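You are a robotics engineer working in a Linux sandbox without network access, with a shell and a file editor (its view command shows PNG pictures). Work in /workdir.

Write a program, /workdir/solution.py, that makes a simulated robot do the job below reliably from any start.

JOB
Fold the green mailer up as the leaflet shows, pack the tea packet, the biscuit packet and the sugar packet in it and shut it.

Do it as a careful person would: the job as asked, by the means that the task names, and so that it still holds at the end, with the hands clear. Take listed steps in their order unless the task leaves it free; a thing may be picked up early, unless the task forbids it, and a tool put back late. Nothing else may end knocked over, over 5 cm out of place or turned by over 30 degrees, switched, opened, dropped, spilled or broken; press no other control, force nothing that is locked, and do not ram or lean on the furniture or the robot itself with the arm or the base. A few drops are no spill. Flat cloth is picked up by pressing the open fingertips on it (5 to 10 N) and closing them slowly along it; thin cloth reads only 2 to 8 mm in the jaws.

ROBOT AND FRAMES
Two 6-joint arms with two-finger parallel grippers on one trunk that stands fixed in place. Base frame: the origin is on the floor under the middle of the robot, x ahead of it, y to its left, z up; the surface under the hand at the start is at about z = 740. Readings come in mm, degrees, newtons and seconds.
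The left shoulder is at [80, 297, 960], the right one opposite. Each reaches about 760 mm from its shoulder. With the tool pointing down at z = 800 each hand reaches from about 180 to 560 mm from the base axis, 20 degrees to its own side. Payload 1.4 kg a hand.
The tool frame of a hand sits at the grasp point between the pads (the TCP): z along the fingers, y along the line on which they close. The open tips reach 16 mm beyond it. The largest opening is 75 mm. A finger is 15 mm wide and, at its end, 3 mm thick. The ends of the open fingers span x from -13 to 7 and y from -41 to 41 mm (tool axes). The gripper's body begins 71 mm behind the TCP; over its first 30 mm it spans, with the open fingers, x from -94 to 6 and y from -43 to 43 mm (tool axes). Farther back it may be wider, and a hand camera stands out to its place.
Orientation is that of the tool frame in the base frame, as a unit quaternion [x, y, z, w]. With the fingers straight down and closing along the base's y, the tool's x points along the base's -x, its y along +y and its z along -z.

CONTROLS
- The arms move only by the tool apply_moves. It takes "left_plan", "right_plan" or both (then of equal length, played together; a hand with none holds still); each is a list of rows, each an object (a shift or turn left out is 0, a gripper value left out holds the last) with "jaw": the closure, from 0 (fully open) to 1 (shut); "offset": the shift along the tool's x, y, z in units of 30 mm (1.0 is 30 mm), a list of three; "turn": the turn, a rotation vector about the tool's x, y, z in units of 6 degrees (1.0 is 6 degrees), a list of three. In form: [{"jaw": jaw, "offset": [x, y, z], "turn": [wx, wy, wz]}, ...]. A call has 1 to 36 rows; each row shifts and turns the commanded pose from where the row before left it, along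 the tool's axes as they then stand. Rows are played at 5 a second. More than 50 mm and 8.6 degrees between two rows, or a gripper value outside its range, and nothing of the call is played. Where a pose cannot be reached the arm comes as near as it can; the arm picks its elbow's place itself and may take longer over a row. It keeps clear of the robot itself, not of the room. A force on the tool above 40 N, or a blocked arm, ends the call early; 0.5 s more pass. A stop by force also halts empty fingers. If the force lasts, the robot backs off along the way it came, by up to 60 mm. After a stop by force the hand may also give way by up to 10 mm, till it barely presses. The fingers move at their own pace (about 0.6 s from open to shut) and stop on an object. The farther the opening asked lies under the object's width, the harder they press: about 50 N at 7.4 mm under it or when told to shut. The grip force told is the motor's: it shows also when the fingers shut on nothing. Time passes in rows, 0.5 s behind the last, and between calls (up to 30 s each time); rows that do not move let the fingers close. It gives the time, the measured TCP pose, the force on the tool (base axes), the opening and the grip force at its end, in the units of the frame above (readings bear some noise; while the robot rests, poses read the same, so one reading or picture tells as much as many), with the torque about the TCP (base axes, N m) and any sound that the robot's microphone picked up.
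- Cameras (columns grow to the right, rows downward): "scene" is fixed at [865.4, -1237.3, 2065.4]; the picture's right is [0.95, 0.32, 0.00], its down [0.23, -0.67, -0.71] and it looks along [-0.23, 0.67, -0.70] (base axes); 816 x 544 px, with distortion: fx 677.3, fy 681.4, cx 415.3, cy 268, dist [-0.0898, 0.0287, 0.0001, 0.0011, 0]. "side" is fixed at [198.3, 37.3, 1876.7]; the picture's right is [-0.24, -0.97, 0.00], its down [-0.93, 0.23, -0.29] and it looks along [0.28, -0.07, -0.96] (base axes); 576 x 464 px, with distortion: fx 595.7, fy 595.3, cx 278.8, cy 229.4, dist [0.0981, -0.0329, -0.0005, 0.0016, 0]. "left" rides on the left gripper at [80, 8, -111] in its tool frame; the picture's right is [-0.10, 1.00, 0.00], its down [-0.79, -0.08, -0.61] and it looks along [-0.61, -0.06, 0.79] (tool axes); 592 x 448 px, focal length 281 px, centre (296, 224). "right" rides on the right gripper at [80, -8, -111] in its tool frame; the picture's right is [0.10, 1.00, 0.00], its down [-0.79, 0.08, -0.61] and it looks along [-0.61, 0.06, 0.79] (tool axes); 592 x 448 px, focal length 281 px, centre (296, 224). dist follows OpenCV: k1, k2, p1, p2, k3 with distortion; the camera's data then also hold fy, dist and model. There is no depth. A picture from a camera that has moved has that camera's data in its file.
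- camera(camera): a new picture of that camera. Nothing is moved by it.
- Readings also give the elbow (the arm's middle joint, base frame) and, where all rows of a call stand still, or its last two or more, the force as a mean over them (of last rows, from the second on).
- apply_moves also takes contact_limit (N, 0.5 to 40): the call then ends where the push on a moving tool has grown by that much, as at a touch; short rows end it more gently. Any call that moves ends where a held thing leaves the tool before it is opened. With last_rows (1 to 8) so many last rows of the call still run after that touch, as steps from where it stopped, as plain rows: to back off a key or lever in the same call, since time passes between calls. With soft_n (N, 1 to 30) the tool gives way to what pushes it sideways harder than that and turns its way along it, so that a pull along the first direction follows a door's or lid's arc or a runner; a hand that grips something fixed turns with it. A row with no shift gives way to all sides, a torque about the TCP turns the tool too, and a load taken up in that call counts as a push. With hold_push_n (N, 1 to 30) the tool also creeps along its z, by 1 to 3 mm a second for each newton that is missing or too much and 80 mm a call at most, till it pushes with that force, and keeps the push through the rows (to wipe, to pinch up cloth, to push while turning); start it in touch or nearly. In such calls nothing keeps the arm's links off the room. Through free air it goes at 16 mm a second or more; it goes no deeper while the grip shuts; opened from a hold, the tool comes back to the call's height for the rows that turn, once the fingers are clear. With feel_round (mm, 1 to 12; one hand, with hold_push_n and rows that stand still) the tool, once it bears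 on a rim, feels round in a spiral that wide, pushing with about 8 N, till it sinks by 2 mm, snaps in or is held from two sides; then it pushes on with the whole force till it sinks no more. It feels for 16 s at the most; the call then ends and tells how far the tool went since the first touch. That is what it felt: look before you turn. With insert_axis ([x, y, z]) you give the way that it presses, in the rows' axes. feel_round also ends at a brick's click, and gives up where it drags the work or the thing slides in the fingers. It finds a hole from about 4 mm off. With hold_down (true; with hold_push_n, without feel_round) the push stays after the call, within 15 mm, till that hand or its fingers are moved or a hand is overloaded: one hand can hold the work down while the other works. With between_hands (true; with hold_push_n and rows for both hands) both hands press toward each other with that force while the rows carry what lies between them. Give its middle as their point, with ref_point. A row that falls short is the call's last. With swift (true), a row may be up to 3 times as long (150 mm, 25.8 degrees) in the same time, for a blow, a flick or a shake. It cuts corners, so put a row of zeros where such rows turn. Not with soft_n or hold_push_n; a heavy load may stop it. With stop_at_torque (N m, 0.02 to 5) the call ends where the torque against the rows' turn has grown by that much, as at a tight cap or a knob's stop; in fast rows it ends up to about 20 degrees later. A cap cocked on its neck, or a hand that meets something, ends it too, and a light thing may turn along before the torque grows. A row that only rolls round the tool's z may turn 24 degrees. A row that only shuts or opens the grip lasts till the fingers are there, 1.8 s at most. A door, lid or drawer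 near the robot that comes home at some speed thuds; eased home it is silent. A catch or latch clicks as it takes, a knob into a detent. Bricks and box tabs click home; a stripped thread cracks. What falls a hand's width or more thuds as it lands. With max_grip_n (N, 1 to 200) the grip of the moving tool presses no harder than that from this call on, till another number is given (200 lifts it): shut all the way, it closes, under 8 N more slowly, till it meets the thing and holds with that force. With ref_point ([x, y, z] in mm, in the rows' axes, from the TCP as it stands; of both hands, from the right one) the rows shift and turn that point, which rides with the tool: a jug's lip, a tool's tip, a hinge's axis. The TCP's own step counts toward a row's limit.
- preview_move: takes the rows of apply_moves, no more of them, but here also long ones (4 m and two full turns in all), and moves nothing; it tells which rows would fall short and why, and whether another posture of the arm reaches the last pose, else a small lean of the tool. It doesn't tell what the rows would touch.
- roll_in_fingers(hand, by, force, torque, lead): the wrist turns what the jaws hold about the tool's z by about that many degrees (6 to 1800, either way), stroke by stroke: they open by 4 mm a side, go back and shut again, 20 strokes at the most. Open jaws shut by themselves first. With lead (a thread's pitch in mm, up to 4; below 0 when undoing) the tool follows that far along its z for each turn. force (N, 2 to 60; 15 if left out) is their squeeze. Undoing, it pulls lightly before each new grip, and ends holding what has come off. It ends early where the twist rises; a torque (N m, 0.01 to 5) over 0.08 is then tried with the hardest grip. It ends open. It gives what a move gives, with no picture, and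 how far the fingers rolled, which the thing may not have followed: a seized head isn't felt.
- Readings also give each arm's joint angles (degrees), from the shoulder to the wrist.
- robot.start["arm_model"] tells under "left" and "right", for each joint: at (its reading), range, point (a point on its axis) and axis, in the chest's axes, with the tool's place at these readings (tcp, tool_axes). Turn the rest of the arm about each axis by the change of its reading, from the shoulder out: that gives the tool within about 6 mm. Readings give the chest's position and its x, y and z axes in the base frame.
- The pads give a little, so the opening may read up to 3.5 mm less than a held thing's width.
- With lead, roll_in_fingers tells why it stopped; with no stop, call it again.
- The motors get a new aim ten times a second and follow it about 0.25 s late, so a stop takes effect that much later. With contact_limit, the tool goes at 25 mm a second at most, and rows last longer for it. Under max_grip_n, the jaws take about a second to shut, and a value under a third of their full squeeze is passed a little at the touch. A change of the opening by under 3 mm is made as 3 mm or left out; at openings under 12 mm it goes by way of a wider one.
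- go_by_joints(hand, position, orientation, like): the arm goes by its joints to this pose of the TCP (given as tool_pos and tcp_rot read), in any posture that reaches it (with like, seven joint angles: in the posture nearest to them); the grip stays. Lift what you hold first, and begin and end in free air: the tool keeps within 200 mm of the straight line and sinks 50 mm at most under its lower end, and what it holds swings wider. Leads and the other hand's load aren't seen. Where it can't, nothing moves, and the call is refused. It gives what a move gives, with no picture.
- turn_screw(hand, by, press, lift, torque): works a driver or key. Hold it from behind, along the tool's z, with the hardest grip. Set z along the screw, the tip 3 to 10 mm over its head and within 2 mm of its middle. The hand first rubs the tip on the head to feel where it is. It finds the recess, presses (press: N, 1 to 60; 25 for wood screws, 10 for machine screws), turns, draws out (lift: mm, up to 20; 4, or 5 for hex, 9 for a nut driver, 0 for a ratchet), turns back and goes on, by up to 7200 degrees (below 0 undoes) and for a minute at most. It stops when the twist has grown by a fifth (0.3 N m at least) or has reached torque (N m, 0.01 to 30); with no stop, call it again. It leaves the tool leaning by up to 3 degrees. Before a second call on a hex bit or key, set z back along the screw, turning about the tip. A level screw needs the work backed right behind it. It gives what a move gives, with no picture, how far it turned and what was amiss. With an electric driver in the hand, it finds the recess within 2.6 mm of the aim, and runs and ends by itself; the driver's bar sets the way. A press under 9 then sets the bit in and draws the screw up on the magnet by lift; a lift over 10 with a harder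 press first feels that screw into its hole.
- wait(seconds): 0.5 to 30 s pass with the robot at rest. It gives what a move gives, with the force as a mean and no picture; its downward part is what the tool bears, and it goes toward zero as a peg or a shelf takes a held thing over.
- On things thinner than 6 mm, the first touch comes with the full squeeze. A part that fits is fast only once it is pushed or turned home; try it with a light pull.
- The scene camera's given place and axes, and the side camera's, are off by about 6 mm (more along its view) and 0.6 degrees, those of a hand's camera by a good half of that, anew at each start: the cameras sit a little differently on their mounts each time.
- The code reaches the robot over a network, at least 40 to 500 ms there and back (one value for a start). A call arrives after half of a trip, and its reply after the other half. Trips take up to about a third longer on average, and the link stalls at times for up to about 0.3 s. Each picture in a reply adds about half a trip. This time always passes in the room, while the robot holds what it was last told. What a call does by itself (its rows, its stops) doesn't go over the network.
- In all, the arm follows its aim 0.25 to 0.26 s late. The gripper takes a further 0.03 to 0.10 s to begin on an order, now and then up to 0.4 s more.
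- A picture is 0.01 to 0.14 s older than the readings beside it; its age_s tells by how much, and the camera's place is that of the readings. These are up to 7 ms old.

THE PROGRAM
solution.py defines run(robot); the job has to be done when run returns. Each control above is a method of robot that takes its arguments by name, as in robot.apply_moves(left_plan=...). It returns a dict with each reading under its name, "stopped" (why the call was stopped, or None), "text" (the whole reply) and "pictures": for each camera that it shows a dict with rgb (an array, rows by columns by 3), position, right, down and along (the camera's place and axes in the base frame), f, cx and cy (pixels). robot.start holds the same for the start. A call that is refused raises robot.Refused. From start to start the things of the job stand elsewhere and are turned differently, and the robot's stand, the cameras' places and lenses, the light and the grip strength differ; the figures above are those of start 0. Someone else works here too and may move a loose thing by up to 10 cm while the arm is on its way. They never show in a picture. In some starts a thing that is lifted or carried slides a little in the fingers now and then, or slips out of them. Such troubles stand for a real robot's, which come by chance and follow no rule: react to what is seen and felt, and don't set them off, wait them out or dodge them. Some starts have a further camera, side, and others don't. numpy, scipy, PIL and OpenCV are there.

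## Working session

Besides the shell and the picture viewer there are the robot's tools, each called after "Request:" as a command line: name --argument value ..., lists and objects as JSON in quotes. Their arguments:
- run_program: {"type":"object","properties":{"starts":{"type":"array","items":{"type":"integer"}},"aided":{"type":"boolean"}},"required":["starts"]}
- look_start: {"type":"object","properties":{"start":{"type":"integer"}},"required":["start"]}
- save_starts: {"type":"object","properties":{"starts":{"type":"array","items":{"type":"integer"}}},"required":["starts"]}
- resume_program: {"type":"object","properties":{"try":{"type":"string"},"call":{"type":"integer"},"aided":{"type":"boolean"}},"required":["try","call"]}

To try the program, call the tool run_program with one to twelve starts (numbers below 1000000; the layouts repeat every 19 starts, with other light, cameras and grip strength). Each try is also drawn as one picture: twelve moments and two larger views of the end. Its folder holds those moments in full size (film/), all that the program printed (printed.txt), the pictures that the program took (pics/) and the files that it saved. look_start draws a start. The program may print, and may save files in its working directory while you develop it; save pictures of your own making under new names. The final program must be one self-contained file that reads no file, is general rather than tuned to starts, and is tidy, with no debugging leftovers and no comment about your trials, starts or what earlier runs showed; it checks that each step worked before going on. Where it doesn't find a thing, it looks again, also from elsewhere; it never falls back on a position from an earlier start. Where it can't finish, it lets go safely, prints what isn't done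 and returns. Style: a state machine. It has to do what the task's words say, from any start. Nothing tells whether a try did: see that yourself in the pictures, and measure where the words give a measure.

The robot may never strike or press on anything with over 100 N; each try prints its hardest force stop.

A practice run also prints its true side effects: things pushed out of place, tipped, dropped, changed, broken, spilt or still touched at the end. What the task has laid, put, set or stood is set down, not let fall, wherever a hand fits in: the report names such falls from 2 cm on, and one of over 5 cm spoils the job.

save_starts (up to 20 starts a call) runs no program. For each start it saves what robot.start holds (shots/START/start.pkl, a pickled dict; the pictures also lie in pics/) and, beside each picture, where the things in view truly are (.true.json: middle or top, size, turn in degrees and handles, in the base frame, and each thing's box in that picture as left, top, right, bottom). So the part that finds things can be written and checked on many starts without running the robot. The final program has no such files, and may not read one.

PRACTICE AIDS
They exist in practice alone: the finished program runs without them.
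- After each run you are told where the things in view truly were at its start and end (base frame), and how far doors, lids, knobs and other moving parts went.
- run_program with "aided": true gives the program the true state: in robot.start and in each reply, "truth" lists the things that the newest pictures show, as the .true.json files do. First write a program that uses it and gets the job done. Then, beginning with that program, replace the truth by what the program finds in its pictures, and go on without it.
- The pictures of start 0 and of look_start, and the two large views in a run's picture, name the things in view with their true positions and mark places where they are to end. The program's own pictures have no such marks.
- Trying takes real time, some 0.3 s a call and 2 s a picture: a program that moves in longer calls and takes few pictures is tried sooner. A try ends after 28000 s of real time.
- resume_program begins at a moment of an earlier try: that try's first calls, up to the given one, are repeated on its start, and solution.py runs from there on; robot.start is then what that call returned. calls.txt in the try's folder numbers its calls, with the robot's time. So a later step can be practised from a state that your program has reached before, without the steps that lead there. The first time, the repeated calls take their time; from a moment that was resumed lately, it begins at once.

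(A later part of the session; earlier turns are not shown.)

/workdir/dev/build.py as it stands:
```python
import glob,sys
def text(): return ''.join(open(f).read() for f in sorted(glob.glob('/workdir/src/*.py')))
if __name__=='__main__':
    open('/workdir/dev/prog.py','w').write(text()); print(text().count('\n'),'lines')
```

```bash
cd /workdir; cat src/c_motion.py; cat src/f_machine.py
```

```text
# ---------------------------------------------------------------- moving the arms

class Halt(Exception):
    """A motion ended early, or a check within a step failed."""


class GiveUp(Exception):
    """The job cannot be finished."""


class Arm:
    """Turns true fingertip aims into commands, allowing for joint offsets, sag, softness and friction."""

    def __init__(self, hand, readings):
        self.hand = hand
        self.errors, self.lead = np.zeros(len(ARM_SPREAD)), np.zeros(6)
        self.read(readings)
        self.sent = Aim(*self.reported, self.w, NONE)
        self.goal = self.here()

    def read(self, readings):
        self.q = np.delete(np.array(readings[f'{self.hand}_joint angles'], float), 2)
        self.w = readings[f'{self.hand}_grip_width']
        self.reported = (np.array(readings[f'{self.hand}_tool_pos'], float),
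                         Rotation.from_quat(readings[f'{self.hand}_tcp_rot']).as_matrix())

    def here(self, force=NONE):
        return Aim(*true_chain(self.hand, self.q, self.errors, force)[:2], self.w, force)

    def plan(self, aim):
        """The joint readings at which the fingertips are at the aim, and the torques that its force takes."""
        q = inverse(self.hand, aim.p - self.errors[BASE], aim.R)[0]
        chain = forward(self.hand, q)
        torque = moments(chain, fingertip(chain), aim.force)
        return q - self.errors[JOINTS] + FLEX * (torque - arm_weight(chain)), torque

    def friction(self, q, torque, lead):
        weight = arm_weight(forward(self.hand, q))
        return lead * (STICK + RUB * np.abs(weight - torque)) + [0, 0.2 - 0.03 * weight[1], -0.1, 0, 0, 0]

    def commands(self, start, path):
        result = []
        last, load = self.plan(start)
        if not start.force.any():
            last = self.q
        for k, aim in enumerate(path):
            q, torque = self.plan(aim)
            change = q - last + 0.1 * GIVE * (torque - load)
            moves = np.abs(change) > 0.08
            self.lead = np.where(moves, np.sign(change), self.lead)
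            rows = [q + GIVE * torque + DRAG * (q - last)]
            if k == 0:
                rows.insert(0, np.where(moves, last, q) + GIVE * load)
            if k == len(path) - 1:
                rows.append(q + GIVE * torque)
            extra = self.friction(q, torque, self.lead)
            result += [Aim(*forward(self.hand, np.clip(row + extra, LOWEST + 0.5, HIGHEST - 0.5))[:2], aim.w, aim.force)
                       for row in rows]
            last, load = np.where(moves, q, last), np.where(moves, torque, load)
        return result

    def nudge(self):
        """A command that takes up what is left between the fingertips and their goal."""
        missing = self.plan(self.goal)[0] - self.q
        command = inverse(self.hand, self.sent.p, self.sent.R)[0]
        moves = np.abs(missing) > 0.12
        turns = moves & (np.sign(missing) != self.lead)
        full = np.abs(self.friction(self.q, 0, np.sign(missing)))
        reverse = self.q + missing + np.sign(missing) * np.clip(np.abs(command - self.q), 0.6 * full, full)
        self.lead = np.where(moves, np.sign(missing), self.lead)
        chain = forward(self.hand, np.where(turns, reverse, command + moves * missing))
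        return self.sent._replace(p=chain.p, R=chain.R)


def between(a, b, step, turn):
    """Aims from a (left out) to b, at most step mm, turn degrees and 6 N apart."""
    count = int(np.ceil(max(norm(fingertip(b) - fingertip(a)) / step, norm(turn_between(a.R, b.R)) / turn,
                            norm(b.force - a.force) / 6, 1)))
    return [blend(a, b, (k + 1) / count) for k in range(count)]


def row(a, b):
    return {'offset': (a.R.T @ (b.p - a.p) / 30).tolist(), 'turn': (turn_between(a.R, b.R) / 6).tolist(),
            'jaw': float(np.clip(1 - b.w / 75, 0, 1))}


class Body:
    """Both arms."""

    def __init__(self, robot):
        self.robot = robot
        self.arm = {hand: Arm(hand, robot.start) for hand in HANDS}
        self.clicks = 0

    def take(self, reply):
        self.clicks += reply['text'].count('click')
        for arm in self.arm.values():
            arm.read(reply)
        return reply

    def goal(self, hand):
        return self.arm[hand].goal

    def wait(self, seconds):
        self.take(self.robot.wait(seconds=seconds))

    def go(self, hand, way, **settings):
        self.move({hand: way}, **settings)

    def move(self, ways, step=25, turn=6, hold=0, again=1, **options):
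        """Takes each hand through its aims. After a stop by force it goes on once more, then raises Halt."""
        paths, commands = {}, {}
        for hand, way in ways.items():
            arm = self.arm[hand]
            aims = [arm.goal] + ([way] if isinstance(way, Aim) else way)
            paths[hand] = [aim for a, b in zip(aims, aims[1:]) for aim in between(a, b, step, turn)]
            commands[hand] = arm.commands(arm.goal, paths[hand])
            arm.goal = aims[-1]
        why = self.play(commands, hold, options)
        if not why:
            return
        held = {hand: self.goal(hand) for hand in HANDS if hand not in ways}
        self.regain(HANDS)
        if not again or not ('passed its limit' in why or 'left the tool' in why):
            raise Halt(why)
        if held:
            self.move(held, again=0)
        rest = {hand: path[np.argmin([norm(aim.p - self.goal(hand).p) for aim in path]):] for hand, path in paths.items()}
        self.move(rest, step, turn, hold, again - 1, **options)

    def play(self, commands, hold=0, options=None):
        """Sends commanded poses as rows. Gives the reason if they were cut short."""
        poses = {hand: [self.arm[hand].sent] for hand in commands}
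        for k in range(max(map(len, commands.values())) + hold):
            pairs = {hand: (poses[hand][-1], aims[min(k, len(aims) - 1)]) for hand, aims in commands.items()}
            count = int(np.ceil(max(max(norm(b.p - a.p) / 48, norm(turn_between(a.R, b.R)) / 8.4, 1)
                                    for a, b in pairs.values())))
            for hand, (a, b) in pairs.items():
                poses[hand] += [blend(a, b, (i + 1) / count) for i in range(count)]
        for first in range(0, max(map(len, poses.values())) - 1, 36):
            part = {hand: aims[first:first + 37] for hand, aims in poses.items()}
            plans = {f'{hand}_plan': list(map(row, aims, aims[1:])) for hand, aims in part.items()}
            reply = self.take(self.robot.apply_moves(**plans, **(options or {})))
            for hand, aims in part.items():
                self.arm[hand].sent = aims[-1]
            if reply['stopped'] or 'hand out of reach' in reply['text']:
                return reply['stopped'] or 'a pose was out of reach'
        return None

    def regain(self, hands):
        """After a stop the commanded pose is unknown: sets it anew to where each hand stands."""
        for hand in hands:
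            arm = self.arm[hand]
            p, axes = arm.reported
            try:
                self.take(self.robot.go_by_joints(hand=hand, position=(p + 4 * UP).tolist(),
                                                  orientation=Rotation.from_matrix(axes).as_quat().tolist()))
                p = p + 4 * UP
            except self.robot.Refused:
                pass
            arm.sent = Aim(p, axes, arm.sent.w, NONE)
            arm.goal, arm.lead = arm.here()._replace(w=arm.sent.w), np.zeros(6)

    def miss(self, hand):
        """From the fingertips' goal to where they are."""
        arm = self.arm[hand]
        return fingertip(arm.here(arm.goal.force)) - fingertip(arm.goal)

    def settle(self, hand, within=2.0, most=20):
        for _ in range(3):
            if not within < norm(self.miss(hand)) < most:
                break
            if self.play({hand: [self.arm[hand].nudge()]}):
                self.regain(HANDS)
                raise Halt('a hand met something')

    def grip(self, hand, opening, force=200):
        """Sets the opening, waits for the fingers, and gives the opening that they reached."""
        self.go(hand, self.goal(hand)._replace(w=opening), max_grip_n=force)
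        for _ in range(4):
            before = self.arm[hand].w
            self.wait(0.5)
            if abs(self.arm[hand].w - before) < 0.5:
                break
        return self.arm[hand].w

    def rise(self, hand, height):
        """Takes the force off and lifts the fingertips straight up to this height over the table."""
        goal = self.goal(hand)
        self.go(hand, [raised(goal, 0), raised(goal, max(0, TABLE + height - fingertip(goal)[2]))], step=30)

    def sweep(self, hand, ways, step=12, share=0.8):
        """Pushes along ways while the other hand, which holds the mailer, pushes against that."""
        other = OTHER[hand]
        hold = self.goal(other)
        for way in ways:
            count = max(1, int(sum(np.ceil(norm(b.p - a.p) / step) for a, b in zip([self.goal(hand)] + way, way))))
            forces = np.linspace(self.goal(other).force, hold.force * UP - share * way[-1].force * [1, 1, 0], count + 1)
            self.move({hand: way, other: [hold._replace(force=force) for force in forces[1:]]}, step=step)


# ---------------------------------------------------------------- finding a way through free air

# Balls (x, y, z, radius) in the tool frame that cover a finger of the shut hand, and the hand's body and camera.
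FINGER_BALLS = np.array([(1, 1, 12, 5), (-6, 3, -4, 10), (-14, 6, -22, 16), (-10, 10, -45, 17), (-42, 10, -47, 17),
                         (-76, 10, -54, 17)], float)
BODY_BALLS = np.array([(x, y, -80, 27) for x in (-72, -44, -16) for y in (-23, 23)] +
                      [(-44, 0, -125, 31), (-44, 0, -165, 31), (86, 0, -120, 33), (35, 0, -132, 18)], float)
BERTH = 22


def from_trunk(points):
    beyond = points[:, ::2] - [153, 870]
    return norm(beyond.clip(0)) + beyond.max(1).clip(None, 0)


def balls(hand, aim):
    """The centres and radii of balls that cover the hand and forearm, and the degrees left to a joint's limit."""
    q, margin = inverse(hand, aim.p, aim.R)
    chain = forward(hand, q)
    elbow, bend, centre = chain.pivots[2:5]
    finger = FINGER_BALLS + [0, aim.w / 2, 0, 0]
    held = np.vstack([finger, finger * [1, -1, 1, 1], BODY_BALLS])
    arm = np.vstack([np.linspace(elbow, bend, 6)[2:], centre + np.outer((0, 35, 70), SIDE[hand] * chain.axes[4])])
    return np.vstack([aim.p + held[:, :3] @ aim.R.T, arm]), np.r_[held[:, 3], 30, 30, 30, 45, 36, 36, 36], margin


def drawn_back(aim, distance):
    return aim._replace(p=aim.p - distance * aim.R[:, 2], force=NONE)


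def route(hand, start, goal, shape, others):
    """Aims that lead from start to goal round the mailer, the trunk and the other hand's places."""
    rivals = [balls(OTHER[hand], aim)[:2] for aim in others]

    def length(a, b):
        return norm(b.p - a.p)

    def cost(a, b):
        total = length(a, b)
        for aim in between(a, b, 14, 10) if a is not b else ():
            centres, radii, margin = balls(hand, aim)
            gaps = [shape.distance(centres), centres[:, 2] - TABLE - 8, from_trunk(centres) + 8]
            gaps += [(norm(centres[:, None] - places) - sizes).min(1) - 15 for places, sizes in rivals]
            total += ((BERTH - np.r_[(gaps - radii).min(1), 3 * margin]).clip(0) ** 3).sum() / BERTH
        return total

    def stops(aim):
        shifts = [(0, 0, 60), (0, 0, 120), (-60, 0, 60), (-90, 0, 130), (0, 100, 10), (-40, 100, 70), (0, 160, 90)]
        return ([aim, drawn_back(aim, 70), raised(drawn_back(aim, 110), 40)] +
                [aim._replace(p=aim.p + np.array(shift) * [1, SIDE[hand], 1]) for shift in shifts])

    halfway = forward(hand, (inverse(hand, start.p, start.R)[0] + inverse(hand, goal.p, goal.R)[0]) / 2)
    halfway = [raised(Aim(halfway.p, halfway.R, goal.w, NONE), height) for height in (0, 50)]
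    exits = [(cost(start, a), a) for a in stops(start) + halfway]
    entries = [(cost(b, goal), b) for b in stops(goal) + halfway]
    best, way = np.inf, None
    for ends, a, b in sorted(((out + back, a, b) for out, a in exits for back, b in entries),
                             key=lambda option: option[0] + length(*option[1:])):
        if ends + length(a, b) >= best:
            break
        total = ends + cost(a, b)
        if total < best:
            best, way = total, [a] * (a is not start) + [b] * (b is not goal and b is not a) + [goal]
    return way


# ---------------------------------------------------------------- looking

LOOKS = (((190, 320, 200), (30, -40, -60)), ((170, 340, 230), (25, -50, -50)), ((250, 340, 250), (10, -90, 0)))
REST = (330, 290, 190), (15, 0, -60)
SURVEY = (((350, 230, 280), (25, -90, 0), 75), ((350, 210, 240), (15, -45, -50), 75), ((150, 260, 290), (30, -90, -50), 75),
          ((330, 430, 230), (25, -90, 0), 75))
CALIBRATION = (((210, 280, 200), (60, -20, -140)), ((160, 400, 90), (50, -90, -40)), ((70, 450, 120), (15, -40, -50)),
               ((140, 440, 120), (15, 10, 10)), ((170, 290, 120), (40, -40, 40)), ((240, 490, 150), (55, -30, 40)),
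               ((60, 400, 90), (60, 10, 0)))


def either(name, low, high):
    """The angles that a crease may have, as choices for the tracker."""
    return [{name: angle} for angle in range(low, high + 1, 4)]


class Job(Body):
    """The arms together with what is known of the things on the table."""

    def __init__(self, robot):
        super().__init__(robot)
        self.tracker = Tracker()
        self.packets = {}
        self.packed, self.locked = [], []
        self.expected, self.choices = {}, None
        self.tries = {}

    @property
    def box(self):
        return on_table(*self.tracker.box.origin[:2], self.tracker.box.yaw)

    def angle(self, name):
        return self.tracker.angles[name]

    def attempt(self, what, limit):
        self.tries[what] = self.tries.get(what, 0) + 1
        if self.tries[what] > limit:
            raise GiveUp(f'could not {what}')

    def expect(self, angles=None, *choices):
        """Notes what the coming step should do to the creases, and what else it may do; a look follows the step."""
        self.expected, self.choices = angles or {}, choices

    def fly(self, goals, **settings):
        """Takes the force off, and each hand through free air to its goal."""
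        shape, ways = Shape(self.tracker.box or ROOM, self.tracker.angles), {}
        for hand, goal in goals.items():
            start, other = raised(self.goal(hand), 0), self.goal(OTHER[hand])
            ways[hand] = ([start] * bool(self.goal(hand).force.any()) +
                          route(hand, start, goal, shape, [goals.get(OTHER[hand], other)]))
        self.move(ways, step=40, turn=8, **settings)

    def make_room(self, hand):
        """Takes the other hand out of this hand's way."""
        self.fly({OTHER[hand]: ROOM.aim(OTHER[hand], *REST)})

    def view(self, camera):
        picture = self.robot.camera(camera=camera)['pictures'][camera]
        return self.tracker.place(View(picture, camera, self.arm[camera].w) if camera in HANDS else View(picture))

    def views_from(self, pose, hands=HANDS):
        self.fly({hand: ROOM.aim(hand, *pose) for hand in hands}, hold=2)
        return [self.view(hand) for hand in hands]

    def calibrate(self, views):
        confirmed = self.tracker.calibrate(views)
        for arm, errors in zip(self.arm.values(), self.tracker.errors):
            arm.errors = errors
            arm.goal = arm.here()._replace(w=arm.goal.w)
        return confirmed

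    def look(self):
        """Finds the mailer and its creases anew with both hand cameras."""
        self.tracker.angles.update(self.expected)
        for pose in LOOKS:
            views = self.views_from(pose)
            self.tracker.follow(views, self.choices)
            if self.tracker.confirmed > 0.5:
                self.choices = None
                return views
        raise GiveUp('the mailer is not in a shape that can be recognised')


# ---------------------------------------------------------------- the states
# Each state checks what the last look showed, does one step if that is still needed, and names the next state.

TURNING_POINT = np.array([440, 60, TABLE])
PRYING_PLACE, BUILDING_PLACE = on_table(415, 50, -47), on_table(400, 10, -90)


def survey(job):
    job.attempt('find the flat mailer', 3)
    views = [view for pose in SURVEY for view in job.views_from(pose)]
    for hand in HANDS:
        job.tracker.sight_fingertips([view for view in views if view.hand == hand])
    if not (job.tracker.find_blank(views) and job.calibrate(views)):
        return survey
    note_packets(job, views, PACKETS)
    return clear_table


def clear_table(job):
    """Parks the packets beside the working area, the outermost first."""
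    lost = [name for name in PACKETS if name not in job.packets]
    if lost:
        seek_packets(job, lost)
    astray = [name for name, packet in job.packets.items() if not parked(name, packet)]
    if not astray:
        job.expect()
        return place_blank
    name = max(astray, key=lambda name: abs(job.packets[name].centre[1]))
    job.attempt(f'put the {name} packet aside', 6)
    park(job, name)
    return clear_table


def place_blank(job):
    """Brings the blank to where the hands can best get under its front, turning it clear of the leaflet."""
    middle, turn = job.box.to_room([0, 40, 0]), wrap(PRYING_PLACE.yaw - job.box.yaw)
    target = PRYING_PLACE.to_room([0, 40, 0])
    if norm(target - middle) < 10 + 2 * job.tries.get('move the blank into place', 0) and abs(turn) < 6:
        return calibrate
    job.attempt('move the blank into place', 12)
    job.expect()
    if abs(turn) > 60:
        target = TURNING_POINT
    if norm(target - middle) > 80:
        target, turn = middle + (target - middle) * min(1, 150 / norm(target - middle)), 0
    drag_blank(job, target, np.clip(turn, -60, 60))
    return place_blank


def calibrate(job):
    job.attempt('measure the arms against the blank', 3)
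    if job.calibrate([view for pose in CALIBRATION for view in job.views_from(pose)]):
        return back_wall
    job.expect()
    return place_blank


def front_is_ajar(job):
    """Whether a finger fits under the front wall. If not, lifts that by its ear, or first pries the ear up."""
    if job.angle('front') > 15:
        return True
    if job.angle('right front ear') > 17:
        job.attempt('break the front crease', 4)
        job.expect({'front': 28, 'right front ear': 12}, either('front', 0, 70), either('right front ear', -20, 70))
        break_front_crease(job)
    else:
        job.attempt('lift a corner of the blank', 6)
        job.expect({'right front ear': 30}, either('right front ear', 0, 80))
        pry_ear(job)
    return False


def back_wall(job):
    back = job.angle('back')
    if back > 80:
        return front_wall
    if back > 35:
        job.attempt('stand the back wall up', 3)
        job.expect({'back': 86}, either('back', 30, 110), either('lid', -30, 30), either('front', 0, 60))
        bend_back_wall(job)
    elif front_is_ajar(job):
        job.attempt('break the back crease', 3)
        job.expect({'back': 58}, either('back', 0, 90), either('front', 0, 70))
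        break_back_crease(job)
    return back_wall


def front_wall(job):
    if job.angle('front') > 80:
        return square_up
    if front_is_ajar(job):
        job.attempt('stand the front wall up', 3)
        job.expect({'front': 87, 'left front ear': -20, 'right front ear': -20}, either('front', 10, 110),
                   *[either(f'{hand} front ear', -48, 20) for hand in HANDS])
        bend_front_wall(job)
    return front_wall


def out_of_place(job, shift, turn):
    """Whether the mailer stands too far from its building place; if so, slides it there."""
    if norm(job.box.origin - BUILDING_PLACE.origin) < shift and abs(wrap(job.box.yaw - BUILDING_PLACE.yaw)) < turn:
        return False
    job.attempt('slide the mailer into place', 8)
    job.expect(None, either('back', 60, 100), either('front', 60, 100))
    slide_box(job, BUILDING_PLACE)
    return True


def square_up(job):
    return square_up if out_of_place(job, 10, 5) else ears


def ears(job):
    for hand in (R, L):
        starts = {wall: job.angle(f'{hand} {wall} ear') for wall in ('front', 'back')}
        todo = [wall for wall, angle in starts.items() if angle < 62]
        if todo and not out_of_place(job, 16, 8):
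            job.attempt(f'fold the {hand} ears in', 3)
            job.expect({f'{hand} {wall} ear': 80 for wall in todo}, either('back', 60, 100), either('front', 60, 100),
                       *[either(f'{hand} {wall} ear', -40, 130) for wall in starts])
            job.fly({hand: job.box.aim(hand, (170, -80, 130), EAR_ATTITUDES['front'][0, 1:])})
            press(job, OTHER[hand], (20, 20), rx(17) @ tool(20, 0, 0), 20, above=90)
            for wall in todo:
                bend_ear(job, hand, wall, starts[wall])
        if todo:
            return ears
    return side_walls


def side_choices(hand):
    bends = [(10, 0.5), (40, 0.8), (70, 0.8), (100, 0.8), (100, 0.5), (140, 0.6), (180, 0.5)]
    return [side_angles(hand, outer, *bend) for outer in range(0, 97, 6) for bend in bends if outer > 30 or bend[0] < 50]


def side_walls(job):
    for hand in (L, R):
        if hand in job.locked:
            continue
        if out_of_place(job, 20, 8):
            return side_walls
        first, outer = not job.locked, job.angle(f'{hand} outer')
        if outer < 28:
            job.attempt(f'raise the {hand} side wall', 3)
            job.expect(side_angles(hand, 50, 12), side_choices(hand), either('back', 60, 100))
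            raise_side(job, hand, first)
        elif first and job.angle('back') < 84 and job.tries.get('right the back wall', 0) < 2:
            job.attempt('right the back wall', 2)
            job.expect(None, either('back', 60, 100))
            right_back_wall(job, OTHER[hand])
            job.rise(OTHER[hand], 95)
        else:
            job.attempt(f'lock the {hand} side wall', 3)
            job.expect({**side_angles(hand, 90, 180), f'{hand} front ear': 89, f'{hand} back ear': 89},
                       side_choices(hand), either('back', 60, 100))
            roll_side(job, hand, first, outer)
        return side_walls
    return fill_box


def fill_box(job):
    todo = [name for name in PACKETS if name not in job.packed]
    if not todo:
        job.expect()
        return wings
    job.attempt(f'pack the {todo[0]} packet', 6)
    if todo[0] not in job.packets:
        seek_packets(job, todo[:1])
    ways = grasps(todo[0], job.packets[todo[0]])
    if ways:
        pack(job, todo[0], ways[0])
    else:
        park(job, todo[0])
    return fill_box


def wings(job):
    for hand in (R, L):
        start = job.angle(f'{hand} wing')
        if start > 88:
            continue
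        if not out_of_place(job, 14, 6):
            job.attempt(f'fold the {hand} wing in', 3)
            job.expect({f'{hand} wing': 95}, either('lid', -24, 30), either(f'{hand} wing', -10, 130))
            bend_wing(job, hand, start)
        return wings
    return tuck


def tuck(job):
    start = job.angle('tuck')
    if start > 42:
        return lid
    if not out_of_place(job, 14, 6):
        job.attempt('fold the tuck', 3)
        job.expect({'tuck': 52}, either('lid', -24, 30), either('tuck', 0, 110))
        bend_tuck(job, start)
    return tuck


def lid(job):
    if job.angle('lid') + job.angle('back') > 175:
        return None
    job.attempt('shut the lid', 3)
    start = job.angle('tuck'), job.angle('lid') + job.angle('back') - 90.5
    job.expect({'lid': 90, 'tuck': 88, 'back': 90}, [{'lid': a, 'tuck': b} for a in range(-4, 97, 5) for b in (55, 70, 88)])
    shut_lid(job, *start)
    return lid


def back_off(job):
    """Takes the force off, opens the fingers a little and draws both hands out along the fingers."""
    job.regain(HANDS)
    job.move({hand: job.goal(hand)._replace(w=min(75, job.arm[hand].w + 25)) for hand in HANDS}, hold=3)
    job.move({hand: drawn_back(job.goal(hand), 60) for hand in HANDS})


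def advance(job, state):
    """Runs one state and the look that it asks for. Gives the next state."""
    try:
        if job.choices is not None:
            job.look()
        return state(job)
    except (Halt, job.robot.Refused) as reason:
        print(f'{state.__name__}: {reason}')
        job.attempt('go on without stops', 12)
        back_off(job)
        return state


def run(robot):
    job, state = Job(robot), survey
    try:
        while state:
            state = advance(job, state)
    except (GiveUp, Halt, robot.Refused) as reason:
        print(f'Not done: {reason}. The job stopped at the state {state.__name__}.')
```

```bash
cd /workdir; cat dev/har.py; cat dev/lg.sh; cat dev/sol.sh; cat dev/fm.py; ls runs/086_start8 | head -50
```

```text
import sys,re,glob,pickle,inspect,copy,time,traceback,numpy as np
sys.path.insert(0,'/workdir/dev')
import prog as P
from prog import *
np.set_printoptions(precision=1,suppress=True,linewidth=220)
NAMES={'front wall':'front','back wall':'back','lid':'lid','front ear':'front ear','back ear':'back ear','outer wall':'outer','inner wall':'inner','wall top':'rim','lid wing':'wing'}
def short(n): return ''.join(w[0] for w in n.split()[:-1]).upper()+n.split()[-1][:4]
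class Proxy:
    def __init__(s,robot):
        s.robot=robot; s.start=robot.start; s.Refused=robot.Refused; s.n=0; s.ang={}; s.when={}; s.box=None; s.pk={}; s.shown={}; s.t=0; s.last=robot.start; s.take(robot.start)
    def take(s,r):
        s.t=r.get('t',s.t)
        for t in r.get('truth') or []:
            if t['name']=='green mailer': s.box=(*t['centre'],t['yaw'],t['tilt'])
            elif t['name'].endswith('packet') and 'centre' in t: s.pk[t['name'].split()[0]]=(*t['centre'],t['yaw'],t['tilt'])
            elif 'now' in t:
                w=t['name'].split()[2:]; side=w[0]+' ' if w[0] in HANDS else ''; n=side+NAMES.get(' '.join(w[1:] if side else w),'tuck')
                s.ang[n]=t['now']; s.when[n]=s.n
    def __getattr__(s,name):
        def call(**k):
            s.n+=1; r=getattr(s.robot,name)(**k); s.take(r)
            if name!='camera':
                s.last=r
                extra=[l for l in r['text'].split('\n') if l.strip() and not re.match(r'(stops so far|t:|left_|right_|chest|left joints|right joints|truth)',l)]
                if extra: print(f'    ! {s.n}',' | '.join(extra)[:220])
            return r
        return call
    def changes(s):
        out=[]
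        for k,v in s.ang.items():
            if abs(v-s.shown.get(k,0))>1.2: out.append(f'{short(k)}={v:.0f}'); s.shown[k]=v
        for k,v in [('box',s.box)]+list(s.pk.items()):
            if v and np.abs(wrap(np.array(v)-s.shown.get(k,0))).max()>1.5: out.append(f'{k}({",".join(f"{x:.0f}" for x in v)})'); s.shown[k]=np.array(v)
        return ' '.join(out)
def where():
    f=[f for f in inspect.stack(0)[2:8] if f.filename.endswith('prog.py') and f.function not in('go','advance','move','sweep','fly')]
    return '<'.join(f'{x.function}:{x.lineno}' for x in f[:2])
def draw(job,v):
    im=np.ascontiguousarray(v.picture['rgb']).copy()
    if not v.hand:
        c=v.project(job.box.to_room([0,30,30])).astype(int); c=np.clip(c,[148,112],[668,432])
        return cv2.resize(im[c[1]-112:c[1]+112,c[0]-148:c[0]+148],None,fx=2,fy=2,interpolation=cv2.INTER_CUBIC)
    a=job.arm[v.hand]; ch=true_chain(v.hand,v.q,a.errors,a.goal.force); pl,ax=mount(v.hand)
    v.eye=ch.p+ch.R@(pl+a.errors[LENS_SHIFT]); v.axes=ch.R@turned(a.errors[LENS_TURN])@ax
    e=Shape(job.box,{**job.tracker.angles,**job.robot.ang}).edges(v)
    for p in e.pixel: cv2.circle(im,tuple(np.round(p).astype(int).tolist()),1,(255,0,0),-1)
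    for sd in (1,-1):
        for x in (-4.5,6.5): cv2.circle(im,tuple(np.round(v.project(ch.p+ch.R@[x,sd*a.w/2,16])).astype(int).tolist()),1,(0,255,255),-1)
    return im
class HJob(Job):
    cheat=False; film=(); cams=('scene',)
    def move(s,ways,*a,**k):
        try: super().move(ways,*a,**k)
        finally: s.log(ways)
    def log(s,hands,tag=''):
        r=s.robot; w=where(); txt=''
        for h in hands:
            a=s.arm[h]; fl=[-SIDE[h],1,1]; bx=s.box if s.tracker.box else ROOM
            txt+=f' {h[0]} at{np.round(bx.tip_of(h,a.here(a.goal.force))).astype(int)} e{np.round(s.miss(h)@bx.axes*fl).astype(int)} F{np.round(np.array(r.last[h+"_force"])@bx.axes*fl).astype(int)} w{a.w:.1f} g{r.last[h+"_grasp_force"]:.0f}'
        print(f'   {r.n} {w}{tag}',re.sub(r'\[ +','[',re.sub(' +',' ',txt)),'|',r.changes())
        if any(f in w for f in s.film):
            ims=[]
            for cam in s.cams:
                v=Job.view(s,cam); im=draw(s,v); cv2.putText(im,f'{r.n} {w[:40]}',(5,20),0,.6,(255,255,0),2); cv2.imwrite(f'f{r.n:04d}_{cam}.jpg',im[...,::-1])
    def wait(s,t):
        super().wait(t); c=s.robot.changes()
        if c or t>1: print(f'   {s.robot.n} wait {t} w{s.arm[L].w:.1f},{s.arm[R].w:.1f} |',c)
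    def view(s,cam):
        v=super().view(cam); r=s.robot
        pickle.dump(dict(pic=v.picture,cam=cam,w=s.arm[cam].w if cam in HANDS else 0,ang=dict(r.ang),box=r.box,pk=dict(r.pk),errors=s.tracker.errors,goal=s.goal(cam) if cam in HANDS else 0,where=where()),open(f'v{r.n:04d}.pkl','wb')); v.n=r.n
        return v
    def look(s,*a,**k):
        r=s.robot; s.tracker.angles.update(s.expected); prior=copy.deepcopy(s.tracker); choices=s.choices; t0=time.process_time(); n0=r.n
        try: return super().look(*a,**k)
        finally:
            pickle.dump(dict(prior=prior,choices=choices,post=s.tracker,first=n0,last=r.n,ang=dict(r.ang),when=dict(r.when),box=r.box),open(f'look{r.n:04d}.pkl','wb'))
            s.compare(f'LOOK {time.process_time()-t0:.1f}s')
            if s.cheat: s.tracker.angles.update({k:v for k,v in r.ang.items() if r.when[k]>=r.n-1})
    def compare(s,tag):
        r=s.robot; t=s.tracker
        if not r.box: return print(' ',tag,r.n,f'conf {t.confirmed:.2f}',s.box.origin[:2],round(s.box.yaw),' '.join(f'{short(k)}={v:.0f}' for k,v in t.angles.items() if abs(v)>6))
        print(' ',tag,r.n,f'conf {t.confirmed:.2f} box',r.box,'err',s.box.origin[:2]-r.box[:2],f'{wrap(s.box.yaw-r.box[3]):.1f} |',
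              ' '.join(f'{short(k)}{"" if r.when.get(k,-9)>=r.n-1 else "?"}={r.ang.get(k,0):.0f}'+(f'({v-r.ang.get(k,0):+.0f})' if abs(v-r.ang.get(k,0))>2.5 else '') for k,v in t.angles.items() if abs(v)>6 or abs(r.ang.get(k,0))>6))
    def calibrate(s,views):
        ok=super().calibrate(views); s.compare("CAL"); print("   errors",s.tracker.errors[0],s.tracker.errors[1]); return ok
_note=P.note_packets
def note(job,views,names):
    _note(job,views,names); pk=job.robot.pk
    print('   packets',' '.join(n+(f'{job.packets[n].centre[:2]}'+(f' err{job.packets[n].centre[:2]-pk[n][:2]} {wrap(job.packets[n].yaw-pk[n][3],180):.0f}' if n in pk else '') if n in job.packets else ' LOST') for n in names))
P.note_packets=note
def run(robot,stop=None,resume=None,cheat=False,film=(),steps=999,first=None,prep=None,cams=('scene',)):
    sys.stdout=open('log.txt','w',buffering=1); r=Proxy(robot); job=HJob(r); state=survey; job.cheat=cheat; job.film=film; job.cams=cams
    if resume:
        d=pickle.load(open(glob.glob(f'/workdir/runs/{resume[0]}*/s{resume[1]:04d}.pkl')[0],'rb'))
        job.__dict__.update(d['job']); r.__dict__.update(d['proxy']); state=getattr(P,first or d['state'])
    if prep: prep(job)
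    try:
        while state and steps:
            if job.choices is not None and (state.__name__==stop or steps==1 and 0): job.look()
            pickle.dump(dict(job={k:v for k,v in job.__dict__.items() if k not in('robot','cheat','film','cams')},state=state.__name__,proxy={k:r.__dict__[k] for k in('n','ang','when','box','pk','shown')}),open(f's{r.n:04d}.pkl','wb'))
            print(f'STATE {state.__name__} call {r.n} t {r.t:.0f} clock {time.strftime("%H:%M:%S")}')
            if state.__name__==stop: break
            state=advance(job,state); steps-=1
        if not steps and job.choices is not None: job.look()
    except (GiveUp,Halt,robot.Refused) as e: print('GIVEUP',state.__name__,repr(e))
    except Exception: traceback.print_exc(file=sys.stdout)
    print('END',r.n,f't {r.t:.0f}',time.strftime("%H:%M:%S"),job.tries)
#!/bin/bash
# lg.sh [run] [first line] [last line]
d=$(ls -d /workdir/runs/${1:-}* | tail -1); sed -n "${2:-1},${3:-200}p" $d/log.txt | grep -v "${X:-views_from\|press:.*F.[-0-9]* [-0-9]* [-]*[0-9]\] w0 | $}" | sed -e 's/<[a-z_]*:[0-9]*//' -e 's/^ *//' | cut -c1-${W:-190}
#!/bin/bash
python3 /workdir/dev/build.py
printf "import sys; sys.path.insert(0,'/workdir/dev')\nimport har\ndef run(robot): har.run(robot,$1)\n" > /workdir/solution.py
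import sys,glob,cv2,numpy as np
# fm.py [pattern] [cols] [first] [last] : montage of the film pictures of the newest run
d=sorted(glob.glob('/workdir/runs/*'))[-1]; a=sys.argv[1:]+['']*4
if a[0].startswith('0'): d=glob.glob('/workdir/runs/'+a[0]+'*')[0]; a=a[1:]
fs=[f for f in sorted(glob.glob(d+'/f0*'+a[0]+'*.jpg')) if int(a[2] or 0)<=int(f.split('/')[-1][1:5])<=int(a[3] or 9999)]; cols=int(a[1] or 3)
ims=[cv2.imread(f) for f in fs]; h,w=448,592; W=np.zeros((h*((len(ims)+cols-1)//cols),w*cols,3),np.uint8)
for i,im in enumerate(ims): W[i//cols*h:i//cols*h+h,i%cols*w:i%cols*w+w]=im
s=min(1,1500/W.shape[1],1400/W.shape[0]); cv2.imwrite('/workdir/tmp/a.png',cv2.resize(W,None,fx=s,fy=s,interpolation=cv2.INTER_AREA)); print(len(fs),'pictures')
calls.txt
f0328_scene.jpg
f0329_left.jpg
f0330_right.jpg
f0333_scene.jpg
f0334_left.jpg
f0335_right.jpg
f0337_scene.jpg
f0338_left.jpg
f0339_right.jpg
f0342_scene.jpg
f0343_left.jpg
f0344_right.jpg
f0347_scene.jpg
f0348_left.jpg
f0349_right.jpg
f0351_scene.jpg
f0352_left.jpg
f0353_right.jpg
f0356_scene.jpg
f0357_left.jpg
f0358_right.jpg
f0360_scene.jpg
f0361_left.jpg
f0362_right.jpg
f0365_scene.jpg
f0366_left.jpg
f0367_right.jpg
f0370_scene.jpg
f0371_left.jpg
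f0372_right.jpg
f0374_scene.jpg
f0375_left.jpg
f0376_right.jpg
f0379_scene.jpg
f0380_left.jpg
f0381_right.jpg
f0383_scene.jpg
f0384_left.jpg
f0385_right.jpg
f0388_scene.jpg
f0389_left.jpg
f0390_right.jpg
f0393_scene.jpg
f0394_left.jpg
f0395_right.jpg
film
film.png
log.txt
look0299.pkl
```

```bash
cd /workdir; W=230 dev/lg.sh 086; ls runs/086_start8/f0*; echo; grep -n "roll_side\|seat_side" runs/083_start1/log.txt | cut -c1-220 | head -70
```

```text
STATE side_walls call 296 t 615 clock 18:44:48
LOOK 0.4s 299 conf 0.93 box (413.0, 14.0, 741.0, -90.0, 0) err [-5.6 -5.3] -0.2 | fron?=88 back?=84 Loute=41 LFear=83 LBear=79 RFear=84 RBear?=74 Rwing=-22
300 roll_side:1525  l at[223 14 128] e[3 -3 -2] F[-2 -3 1] w64.3 g0 | 
301 take_wall:1397  r at[44 -62 117] e[-1 -1 -1] F[2 -2 1] w44.1 g0 | 
302 take_wall:1399  r at[45 -61 42] e[0 -1 -2] F[0 0 0] w44.1 g0 | 
303 grip:855  r at[44 -59 44] e[-1 2 1] F[0 0 -2] w10.1 g0 | 
304 wait 0.5 w64.3,2.3 | fron=89 LFear=85 back=83 box(415,15,742,-90,0)
306 roll_side:1527  r at[43 -56 45] e[-2 4 1] F[0 1 19] w2.3 g35 | box(414,13,741,-90,0)
307 roll_side:1528  l at[217 13 49] e[0 -4 -2] F[1 0 0] w64.3 g0 | LBear=77
308 roll_side:1530  l at[120 11 104] e[-2 -6 -4] F[1 2 -1] w64.3 g0 r at[42 -58 45] e[-3 3 1] F[2 -1 17] w2.3 g34 | LFear=90 Lrim=3 Loute=89 LBear=89 back=78
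309 roll_side:1530  l at[93 7 94] e[6 -6 -8] F[3 0 0] w64.0 g0 r at[42 -58 45] e[-3 3 1] F[2 -1 16] w2.3 g35 | Linne=13 Lrim=43 Loute=90 LBear=92
310 roll_side:1531  l at[88 5 80] e[0 -6 -1] F[4 -3 5] w64.3 g0 r at[42 -57 45] e[-3 3 2] F[1 0 16] w2.3 g35 | Linne=21 Lrim=64 LBear=96
311 roll_side:1531  l at[72 1 56] e[-10 -8 -1] F[1 -3 2] w64.3 g0 r at[41 -58 45] e[-4 3 2] F[1 0 17] w2.3 g35 | Linne=51 Lrim=66 Loute=89 LBear=93
312 roll_side:1531  l at[69 0 33] e[-16 -6 0] F[2 -2 2] w56.3 g0 r at[41 -58 45] e[-4 3 2] F[2 0 16] w2.3 g35 | Linne=78 Lrim=61 LBear=89
313 roll_side:1532  l at[79 3 27] e[-11 -5 2] F[0 -2 7] w30.0 g4 | Linne=104 Lrim=54 back=79
! 314 stopped in row 1 (left hand): the held thing left the tool; the commanded pose is now the measured one
317 let_go:1405  l at[80 5 24] e[-10 -3 -1] F[1 -2 3] w29.8 g2 | Linne=107
318 let_go:1405  r at[44 -59 44] e[-1 1 1] F[1 0 0] w2.3 g35 | 
318 let_go:1405  r at[44 -59 44] e[-1 1 1] F[1 0 0] w2.3 g35 | 
319 grip:855  r at[45 -61 44] e[0 -1 0] F[-1 0 -2] w36.3 g0 | 
321 rise:866  r at[46 -58 99] e[1 2 4] F[0 -1 -2] w36.3 g0 | back=80
322 right_back_wall:1514  r at[73 4 97] e[1 2 -3] F[0 1 2] w60.3 g0 | 
323 right_back_wall:1515  r at[72 8 84] e[0 0 -2] F[0 -2 1] w60.3 g0 | 
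325 right_back_wall:1517  r at[69 12 78] e[-3 4 8] F[2 -3 16] w59.8 g0 | RBear=78 box(415,15,742,-91,0)
326 right_back_wall:1518  r at[67 -1 74] e[-5 4 6] F[1 0 11] w60.1 g0 | Lrim=56 back=91 RBear=77
327 grip:855  l at[90 5 21] e[0 -3 -4] F[1 -2 4] w8.6 g25 | Linne=121 Lrim=59 Loute=90
332 seat_side:1551  l at[84 5 17] e[-6 -3 -4] F[-2 -3 26] w8.6 g25 | Linne=119 Lrim=60
336 grip:855  l at[84 6 17] e[-6 -2 -4] F[-1 -4 24] w8.6 g25 | 
341 grip:855  l at[83 4 14] e[-7 -4 -7] F[0 -1 25] w13.7 g0 | Linne=108 Lrim=70
346 seat_side:1554  l at[89 5 19] e[-1 -3 -2] F[0 -1 -1] w13.7 g0 | 
350 grip:855  l at[89 5 19] e[0 -3 -2] F[1 -1 0] w8.8 g17 | Linne=111 RBear=78
355 seat_side:1551  l at[83 5 14] e[-7 -3 -7] F[-2 0 27] w8.8 g18 | 
359 grip:855  l at[83 5 13] e[-7 -3 -8] F[-3 0 26] w9.0 g6 | 
364 grip:855  l at[80 5 13] e[-10 -3 -8] F[-3 1 26] w13.7 g0 | Linne=106
369 seat_side:1554  l at[86 5 19] e[-3 -3 -2] F[-1 -1 1] w14.1 g1 | RBear=80
373 grip:855  l at[89 6 19] e[-1 -2 -2] F[0 -1 1] w8.6 g35 | Linne=111
378 seat_side:1551  l at[82 5 10] e[-7 -3 -11] F[-2 0 27] w8.6 g35 | 
382 grip:855  l at[82 5 10] e[-7 -3 -11] F[-2 -1 28] w8.6 g35 | 
387 grip:855  l at[80 4 10] e[-9 -4 -11] F[-1 0 28] w13.4 g0 | Linne=107
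392 seat_side:1554  l at[87 6 19] e[-2 -2 -2] F[1 -3 2] w13.4 g0 | 
396 let_go:1405  l at[88 8 22] e[-1 0 1] F[0 -1 -2] w13.7 g1 | Lrim=69 box(417,15,742,-91,0)
397 grip:855  l at[87 9 20] e[-2 1 -1] F[1 -1 2] w75.0 g0 | Linne=93 Lrim=56 Loute=88
399 rise:866  l at[89 6 96] e[0 -2 1] F[0 0 0] w75.0 g0 | Linne=79 Lrim=45 Route=2 Loute=84 Lwing=-2 box(415,17,745,-90,2)
400 let_go:1405  r at[67 -3 74] e[-5 2 6] F[0 -1 -2] w60.3 g0 | fron=88 Linne=71 LFear=85 Lrim=40 Route=1 Loute=50 LBear=83 RBear=73 box(415,17,741,-90,0)
401 grip:855  r at[70 -4 71] e[-2 1 3] F[0 -4 2] w60.3 g0 | RBear=71
403 rise:866  r at[71 -3 99] e[-1 2 4] F[-1 -1 -2] w60.3 g0 | 
LOOK 1.0s 406 conf 0.91 box (415.0, 17.0, 741.0, -90.0, 0) err [-5.8 -5.1] -0.1 | fron?=88 back?=91(-6) Loute=50 Lrim=40(+13) Linne=71(-12) LFear=85 LBear=82 RFear=84 RBear?=71 Rwing=-22
END 406 t 722 18:49:29 {'find the flat mailer': 1, 'put the tea packet aside': 1, 'put the biscuit packet aside': 1, 'put the sugar packet aside': 1, 'move the blank into place': 2, 'measure the arms against the blank': 1, 'lift a
runs/086_start8/f0328_scene.jpg
runs/086_start8/f0329_left.jpg
runs/086_start8/f0330_right.jpg
runs/086_start8/f0333_scene.jpg
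runs/086_start8/f0334_left.jpg
runs/086_start8/f0335_right.jpg
runs/086_start8/f0337_scene.jpg
runs/086_start8/f0338_left.jpg
runs/086_start8/f0339_right.jpg
runs/086_start8/f0342_scene.jpg
runs/086_start8/f0343_left.jpg
runs/086_start8/f0344_right.jpg
runs/086_start8/f0347_scene.jpg
runs/086_start8/f0348_left.jpg
runs/086_start8/f0349_right.jpg
runs/086_start8/f0351_scene.jpg
runs/086_start8/f0352_left.jpg
runs/086_start8/f0353_right.jpg
runs/086_start8/f0356_scene.jpg
runs/086_start8/f0357_left.jpg
runs/086_start8/f0358_right.jpg
runs/086_start8/f0360_scene.jpg
runs/086_start8/f0361_left.jpg
runs/086_start8/f0362_right.jpg
runs/086_start8/f0365_scene.jpg
runs/086_start8/f0366_left.jpg
runs/086_start8/f0367_right.jpg
runs/086_start8/f0370_scene.jpg
runs/086_start8/f0371_left.jpg
runs/086_start8/f0372_right.jpg
runs/086_start8/f0374_scene.jpg
runs/086_start8/f0375_left.jpg
runs/086_start8/f0376_right.jpg
runs/086_start8/f0379_scene.jpg
runs/086_start8/f0380_left.jpg
runs/086_start8/f0381_right.jpg
runs/086_start8/f0383_scene.jpg
runs/086_start8/f0384_left.jpg
runs/086_start8/f0385_right.jpg
runs/086_start8/f0388_scene.jpg
runs/086_start8/f0389_left.jpg
runs/086_start8/f0390_right.jpg
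runs/086_start8/f0393_scene.jpg
runs/086_start8/f0394_left.jpg
runs/086_start8/f0395_right.jpg

299:   357 roll_side:1523<side_walls:1809  l at[222 17 127] e[2 0 -3] F[-3 -2 -1] w64 | 
304:   363 roll_side:1525<side_walls:1809  r at[43 -58 44] e[-2 2 1] F[0 1 19] w2 | 
305:   364 roll_side:1526<side_walls:1809  l at[217 21 51] e[1 4 0] F[0 0 2] w64 | LBear=78
306:   365 roll_side:1528<side_walls:1809  l at[119 15 104] e[-2 -2 -4] F[1 3 -1] w64 r at[42 -59 45] e[-3 2 2] F[3 -1 18] w2 | LBear=89 Loute=89 LFear=90
307:   366 roll_side:1528<side_walls:1809  l at[93 12 94] e[5 -2 -8] F[2 0 0] w64 r at[42 -58 45] e[-3 2 2] F[3 -2 18] w2 | LBear=92 Lrim=43 Linne=13
308:   367 roll_side:1529<side_walls:1809  l at[87 9 79] e[-1 -2 -1] F[2 -2 4] w64 r at[42 -58 45] e[-3 3 2] F[2 1 19] w2 | back=79 LBear=94 Lrim=64 Linne=21
309:   368 roll_side:1529<side_walls:1809  l at[71 6 56] e[-11 -3 -2] F[1 -2 4] w64 r at[42 -58 45] e[-3 3 2] F[1 1 17] w2 | Lrim=70 Linne=46
310:   369 roll_side:1529<side_walls:1809  l at[70 2 31] e[-16 -4 -2] F[3 -2 3] w56 r at[42 -58 45] e[-3 2 2] F[3 0 17] w2 | LBear=89 Lrim=67 Linne=73
311:   370 roll_side:1530<side_walls:1809  l at[81 6 23] e[-9 -2 -2] F[0 -1 4] w29 | Lrim=62 Linne=100
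312:   371 roll_side:1532<side_walls:1809  r at[45 -59 45] e[0 1 2] F[0 -1 -2] w2 | 
313:   372 grip:855<roll_side:1533  r at[47 -63 43] e[2 -2 0] F[1 -2 0] w36 | 
314:   374 grip:855<roll_side:1535  l at[84 7 21] e[-6 -1 -4] F[-1 -1 4] w9 | back=81 Linne=118 box(423,-2,743,-93,1)
315:   376 rise:866<roll_side:1536  r at[44 -57 100] e[-1 3 5] F[0 2 -1] w36 | 
316:   377 make_room:998<roll_side:1537  r at[340 -116 192] e[2 -1 2] F[-1 -3 -1] w0 | 
317:   378 grip:855<seat_side:1546  l at[84 7 21] e[-6 -1 -4] F[0 -1 6] w9 | 
318:   380 seat_side:1548<roll_side:1538  l at[81 11 22] e[-9 3 1] F[0 -5 23] w9 | 
319:   381 seat_side:1548<roll_side:1538  l at[81 10 19] e[-9 2 -2] F[0 -7 28] w9 | 
320:   382 seat_side:1548<roll_side:1538  l at[81 9 17] e[-9 1 -4] F[0 -5 30] w9 | 
321:   383 seat_side:1548<roll_side:1538  l at[81 9 17] e[-9 1 -4] F[0 -9 33] w9 | Lrim=63 box(425,-2,744,-93,2)
322:   384 seat_side:1548<roll_side:1538  l at[82 9 17] e[-8 1 -4] F[-1 -7 31] w9 | 
323:   385 seat_side:1548<roll_side:1538  l at[81 10 17] e[-9 2 -4] F[0 -7 34] w9 | Linne=116
324:   386 grip:855<seat_side:1551  l at[95 6 11] e[5 -2 -10] F[2 -2 34] w32 | Lrim=71 Linne=109 box(426,5,770,-93,18)
327:   388 seat_side:1552<roll_side:1538  l at[95 13 21] e[5 5 0] F[0 1 -1] w30 | back=88 Lrim=79 Linne=100 box(427,15,741,-94,0)
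328:   389 rise:866<seat_side:1553  l at[91 10 96] e[1 2 1] F[1 1 -2] w30 | 
362:   429 roll_side:1523<side_walls:1809  r at[223 16 126] e[3 -2 -5] F[-2 -3 1] w64 | RBear=84
366:   435 roll_side:1525<side_walls:1809  l at[88 -3 42] e[-2 2 0] F[0 0 10] w9 | 
367:   436 roll_side:1526<side_walls:1809  r at[218 17 50] e[1 0 -2] F[1 0 1] w64 | 
368:   437 roll_side:1528<side_walls:1809  r at[120 14 104] e[-1 -3 -4] F[1 0 -1] w64 l at[87 -4 42] e[-3 1 0] F[2 -1 12] w9 | RBear=89 Route=86 RFear=89
369:   438 roll_side:1528<side_walls:1809  r at[94 6 92] e[7 -8 -9] F[4 -3 3] w64 l at[87 -4 42] e[-3 1 0] F[1 0 12] w9 | Route=90 Rinne=12 Rrim=43
370:   439 roll_side:1529<side_walls:1809  r at[88 4 75] e[0 -7 -5] F[4 -2 2] w64 l at[86 -4 42] e[-4 1 0] F[1 0 12] w9 | Rrim=82
371:   440 roll_side:1529<side_walls:1809  r at[72 3 54] e[-10 -6 -3] F[1 -2 2] w64 l at[86 -4 42] e[-4 1 0] F[1 -1 12] w9 | Rinne=18 Rrim=99
372:   441 roll_side:1529<side_walls:1809  r at[70 3 31] e[-16 -3 -2] F[2 -2 3] w56 l at[87 -4 42] e[-3 1 0] F[1 0 13] w9 | Rinne=41
373:   442 roll_side:1530<side_walls:1809  r at[79 5 21] e[-11 -3 -4] F[-1 -1 3] w30 | Rinne=63
374:   443 roll_side:1532<side_walls:1809  l at[89 -3 43] e[-1 2 1] F[1 -1 -1] w9 | 
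375:   444 grip:855<roll_side:1533  l at[89 -4 42] e[-1 1 0] F[-1 3 -1] w36 | 
376:   446 grip:855<roll_side:1535  r at[80 6 21] e[-10 -2 -4] F[0 -1 6] w24 | Rinne=79 Rrim=87
379:   450 rise:866<roll_side:1536  l at[89 -3 99] e[-1 2 4] F[2 -1 -2] w36 | 
380:   451 make_room:998<roll_side:1537  l at[323 -129 190] e[2 -4 0] F[-1 -2 -1] w0 | 
381:   452 grip:855<seat_side:1546  r at[81 7 21] e[-9 -1 -4] F[0 -1 5] w9 | 
382:   454 seat_side:1548<roll_side:1538  r at[77 10 22] e[-13 2 1] F[-1 -5 21] w9 | Rrim=74
383:   455 seat_side:1548<roll_side:1538  r at[79 8 17] e[-11 0 -4] F[0 -5 26] w9 | 
384:   456 seat_side:1548<roll_side:1538  r at[78 8 17] e[-12 0 -4] F[1 -6 29] w9 | 
385:   457 seat_side:1548<roll_side:1538  r at[78 9 17] e[-12 1 -4] F[0 -6 30] w9 | Rinne=104 Rrim=76
386:   458 seat_side:1548<roll_side:1538  r at[78 9 17] e[-12 1 -4] F[0 -7 31] w9 | back=88 box(416,13,745,-90,2)
387:   459 seat_side:1548<roll_side:1538  r at[78 10 17] e[-12 2 -4] F[0 -9 33] w9 | Rinne=101 Rrim=80
389:   463 grip:855<seat_side:1551  l at[322 -125 189] e[0 0 -1] F[2 2 2] w0 | Rinne=85 Rrim=95 box(416,5,742,-89,0)
390:   464 grip:855<seat_side:1551  r at[88 9 13] e[-2 1 -8] F[-2 2 33] w29 | box(414,3,748,-88,4)
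391:   464 grip:855<seat_side:1551  r at[88 9 13] e[-2 1 -8] F[-2 2 33] w29 | 
392:   466 seat_side:1552<roll_side:1538  r at[91 10 20] e[1 2 -1] F[2 0 -2] w29 | box(415,2,742,-88,0)
393:   467 rise:866<seat_side:1553  r at[92 7 96] e[2 -1 1] F[0 0 -2] w29 | 
```

```bash
cd /workdir; python3 dev/fm.py 086 _ 3 342 385; ls start0/pics; ls runs/083_start1 | head -30; ls dev
```

```text
30 pictures
000_left.json
000_left.png
000_right.json
000_right.png
000_scene.json
000_scene.png
000_side.json
000_side.png
calls.txt
film
film.png
log.txt
look0051.pkl
look0061.pkl
look0070.pkl
look0082.pkl
look0092.pkl
look0101.pkl
look0143.pkl
look0161.pkl
look0178.pkl
look0193.pkl
look0211.pkl
look0226.pkl
look0241.pkl
look0256.pkl
look0270.pkl
look0298.pkl
look0326.pkl
look0347.pkl
look0356.pkl
look0392.pkl
look0407.pkl
look0428.pkl
look0470.pkl
look0523.pkl
look0538.pkl
look0563.pkl
__pycache__
avg.py
bot.py
build.py
cal3.py
calfit.py
calfit2.py
common.py
d.py
dry.py
dry2.py
ed.py
fm.py
geo.py
har.py
herr.py
kin.py
lg.sh
lib.py
m.py
model.py
mont.py
out.sh
plan.py
prog.py
show.sh
sol.sh
srch.py
steps.py
vw.py
```

View /workdir/tmp/a.png

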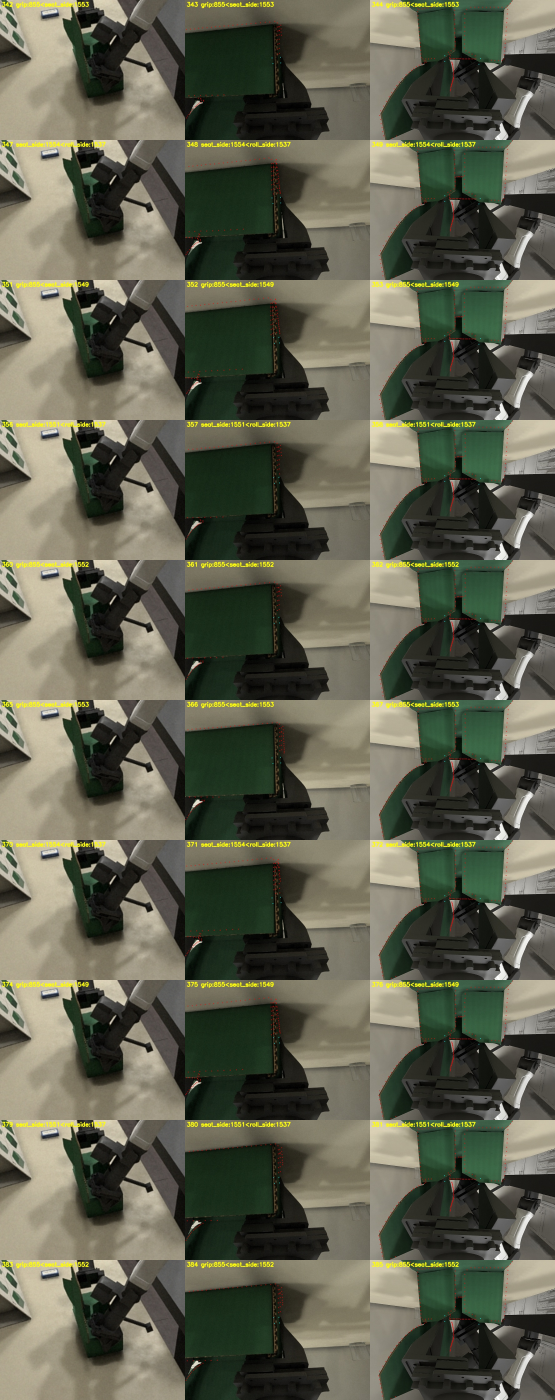

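```bash
cd /workdir; python3 - <<'E'
import cv2,numpy as np
d='runs/086_start8/'
ims=[cv2.imread(d+f) for f in ('f0365_scene.jpg','f0366_left.jpg','f0367_right.jpg','f0347_scene.jpg','f0348_left.jpg','f0349_right.jpg')]
cv2.imwrite('tmp/a.png',np.vstack([np.hstack(ims[:3]),np.hstack(ims[3:])]))
E
```

```text
(no output)
```

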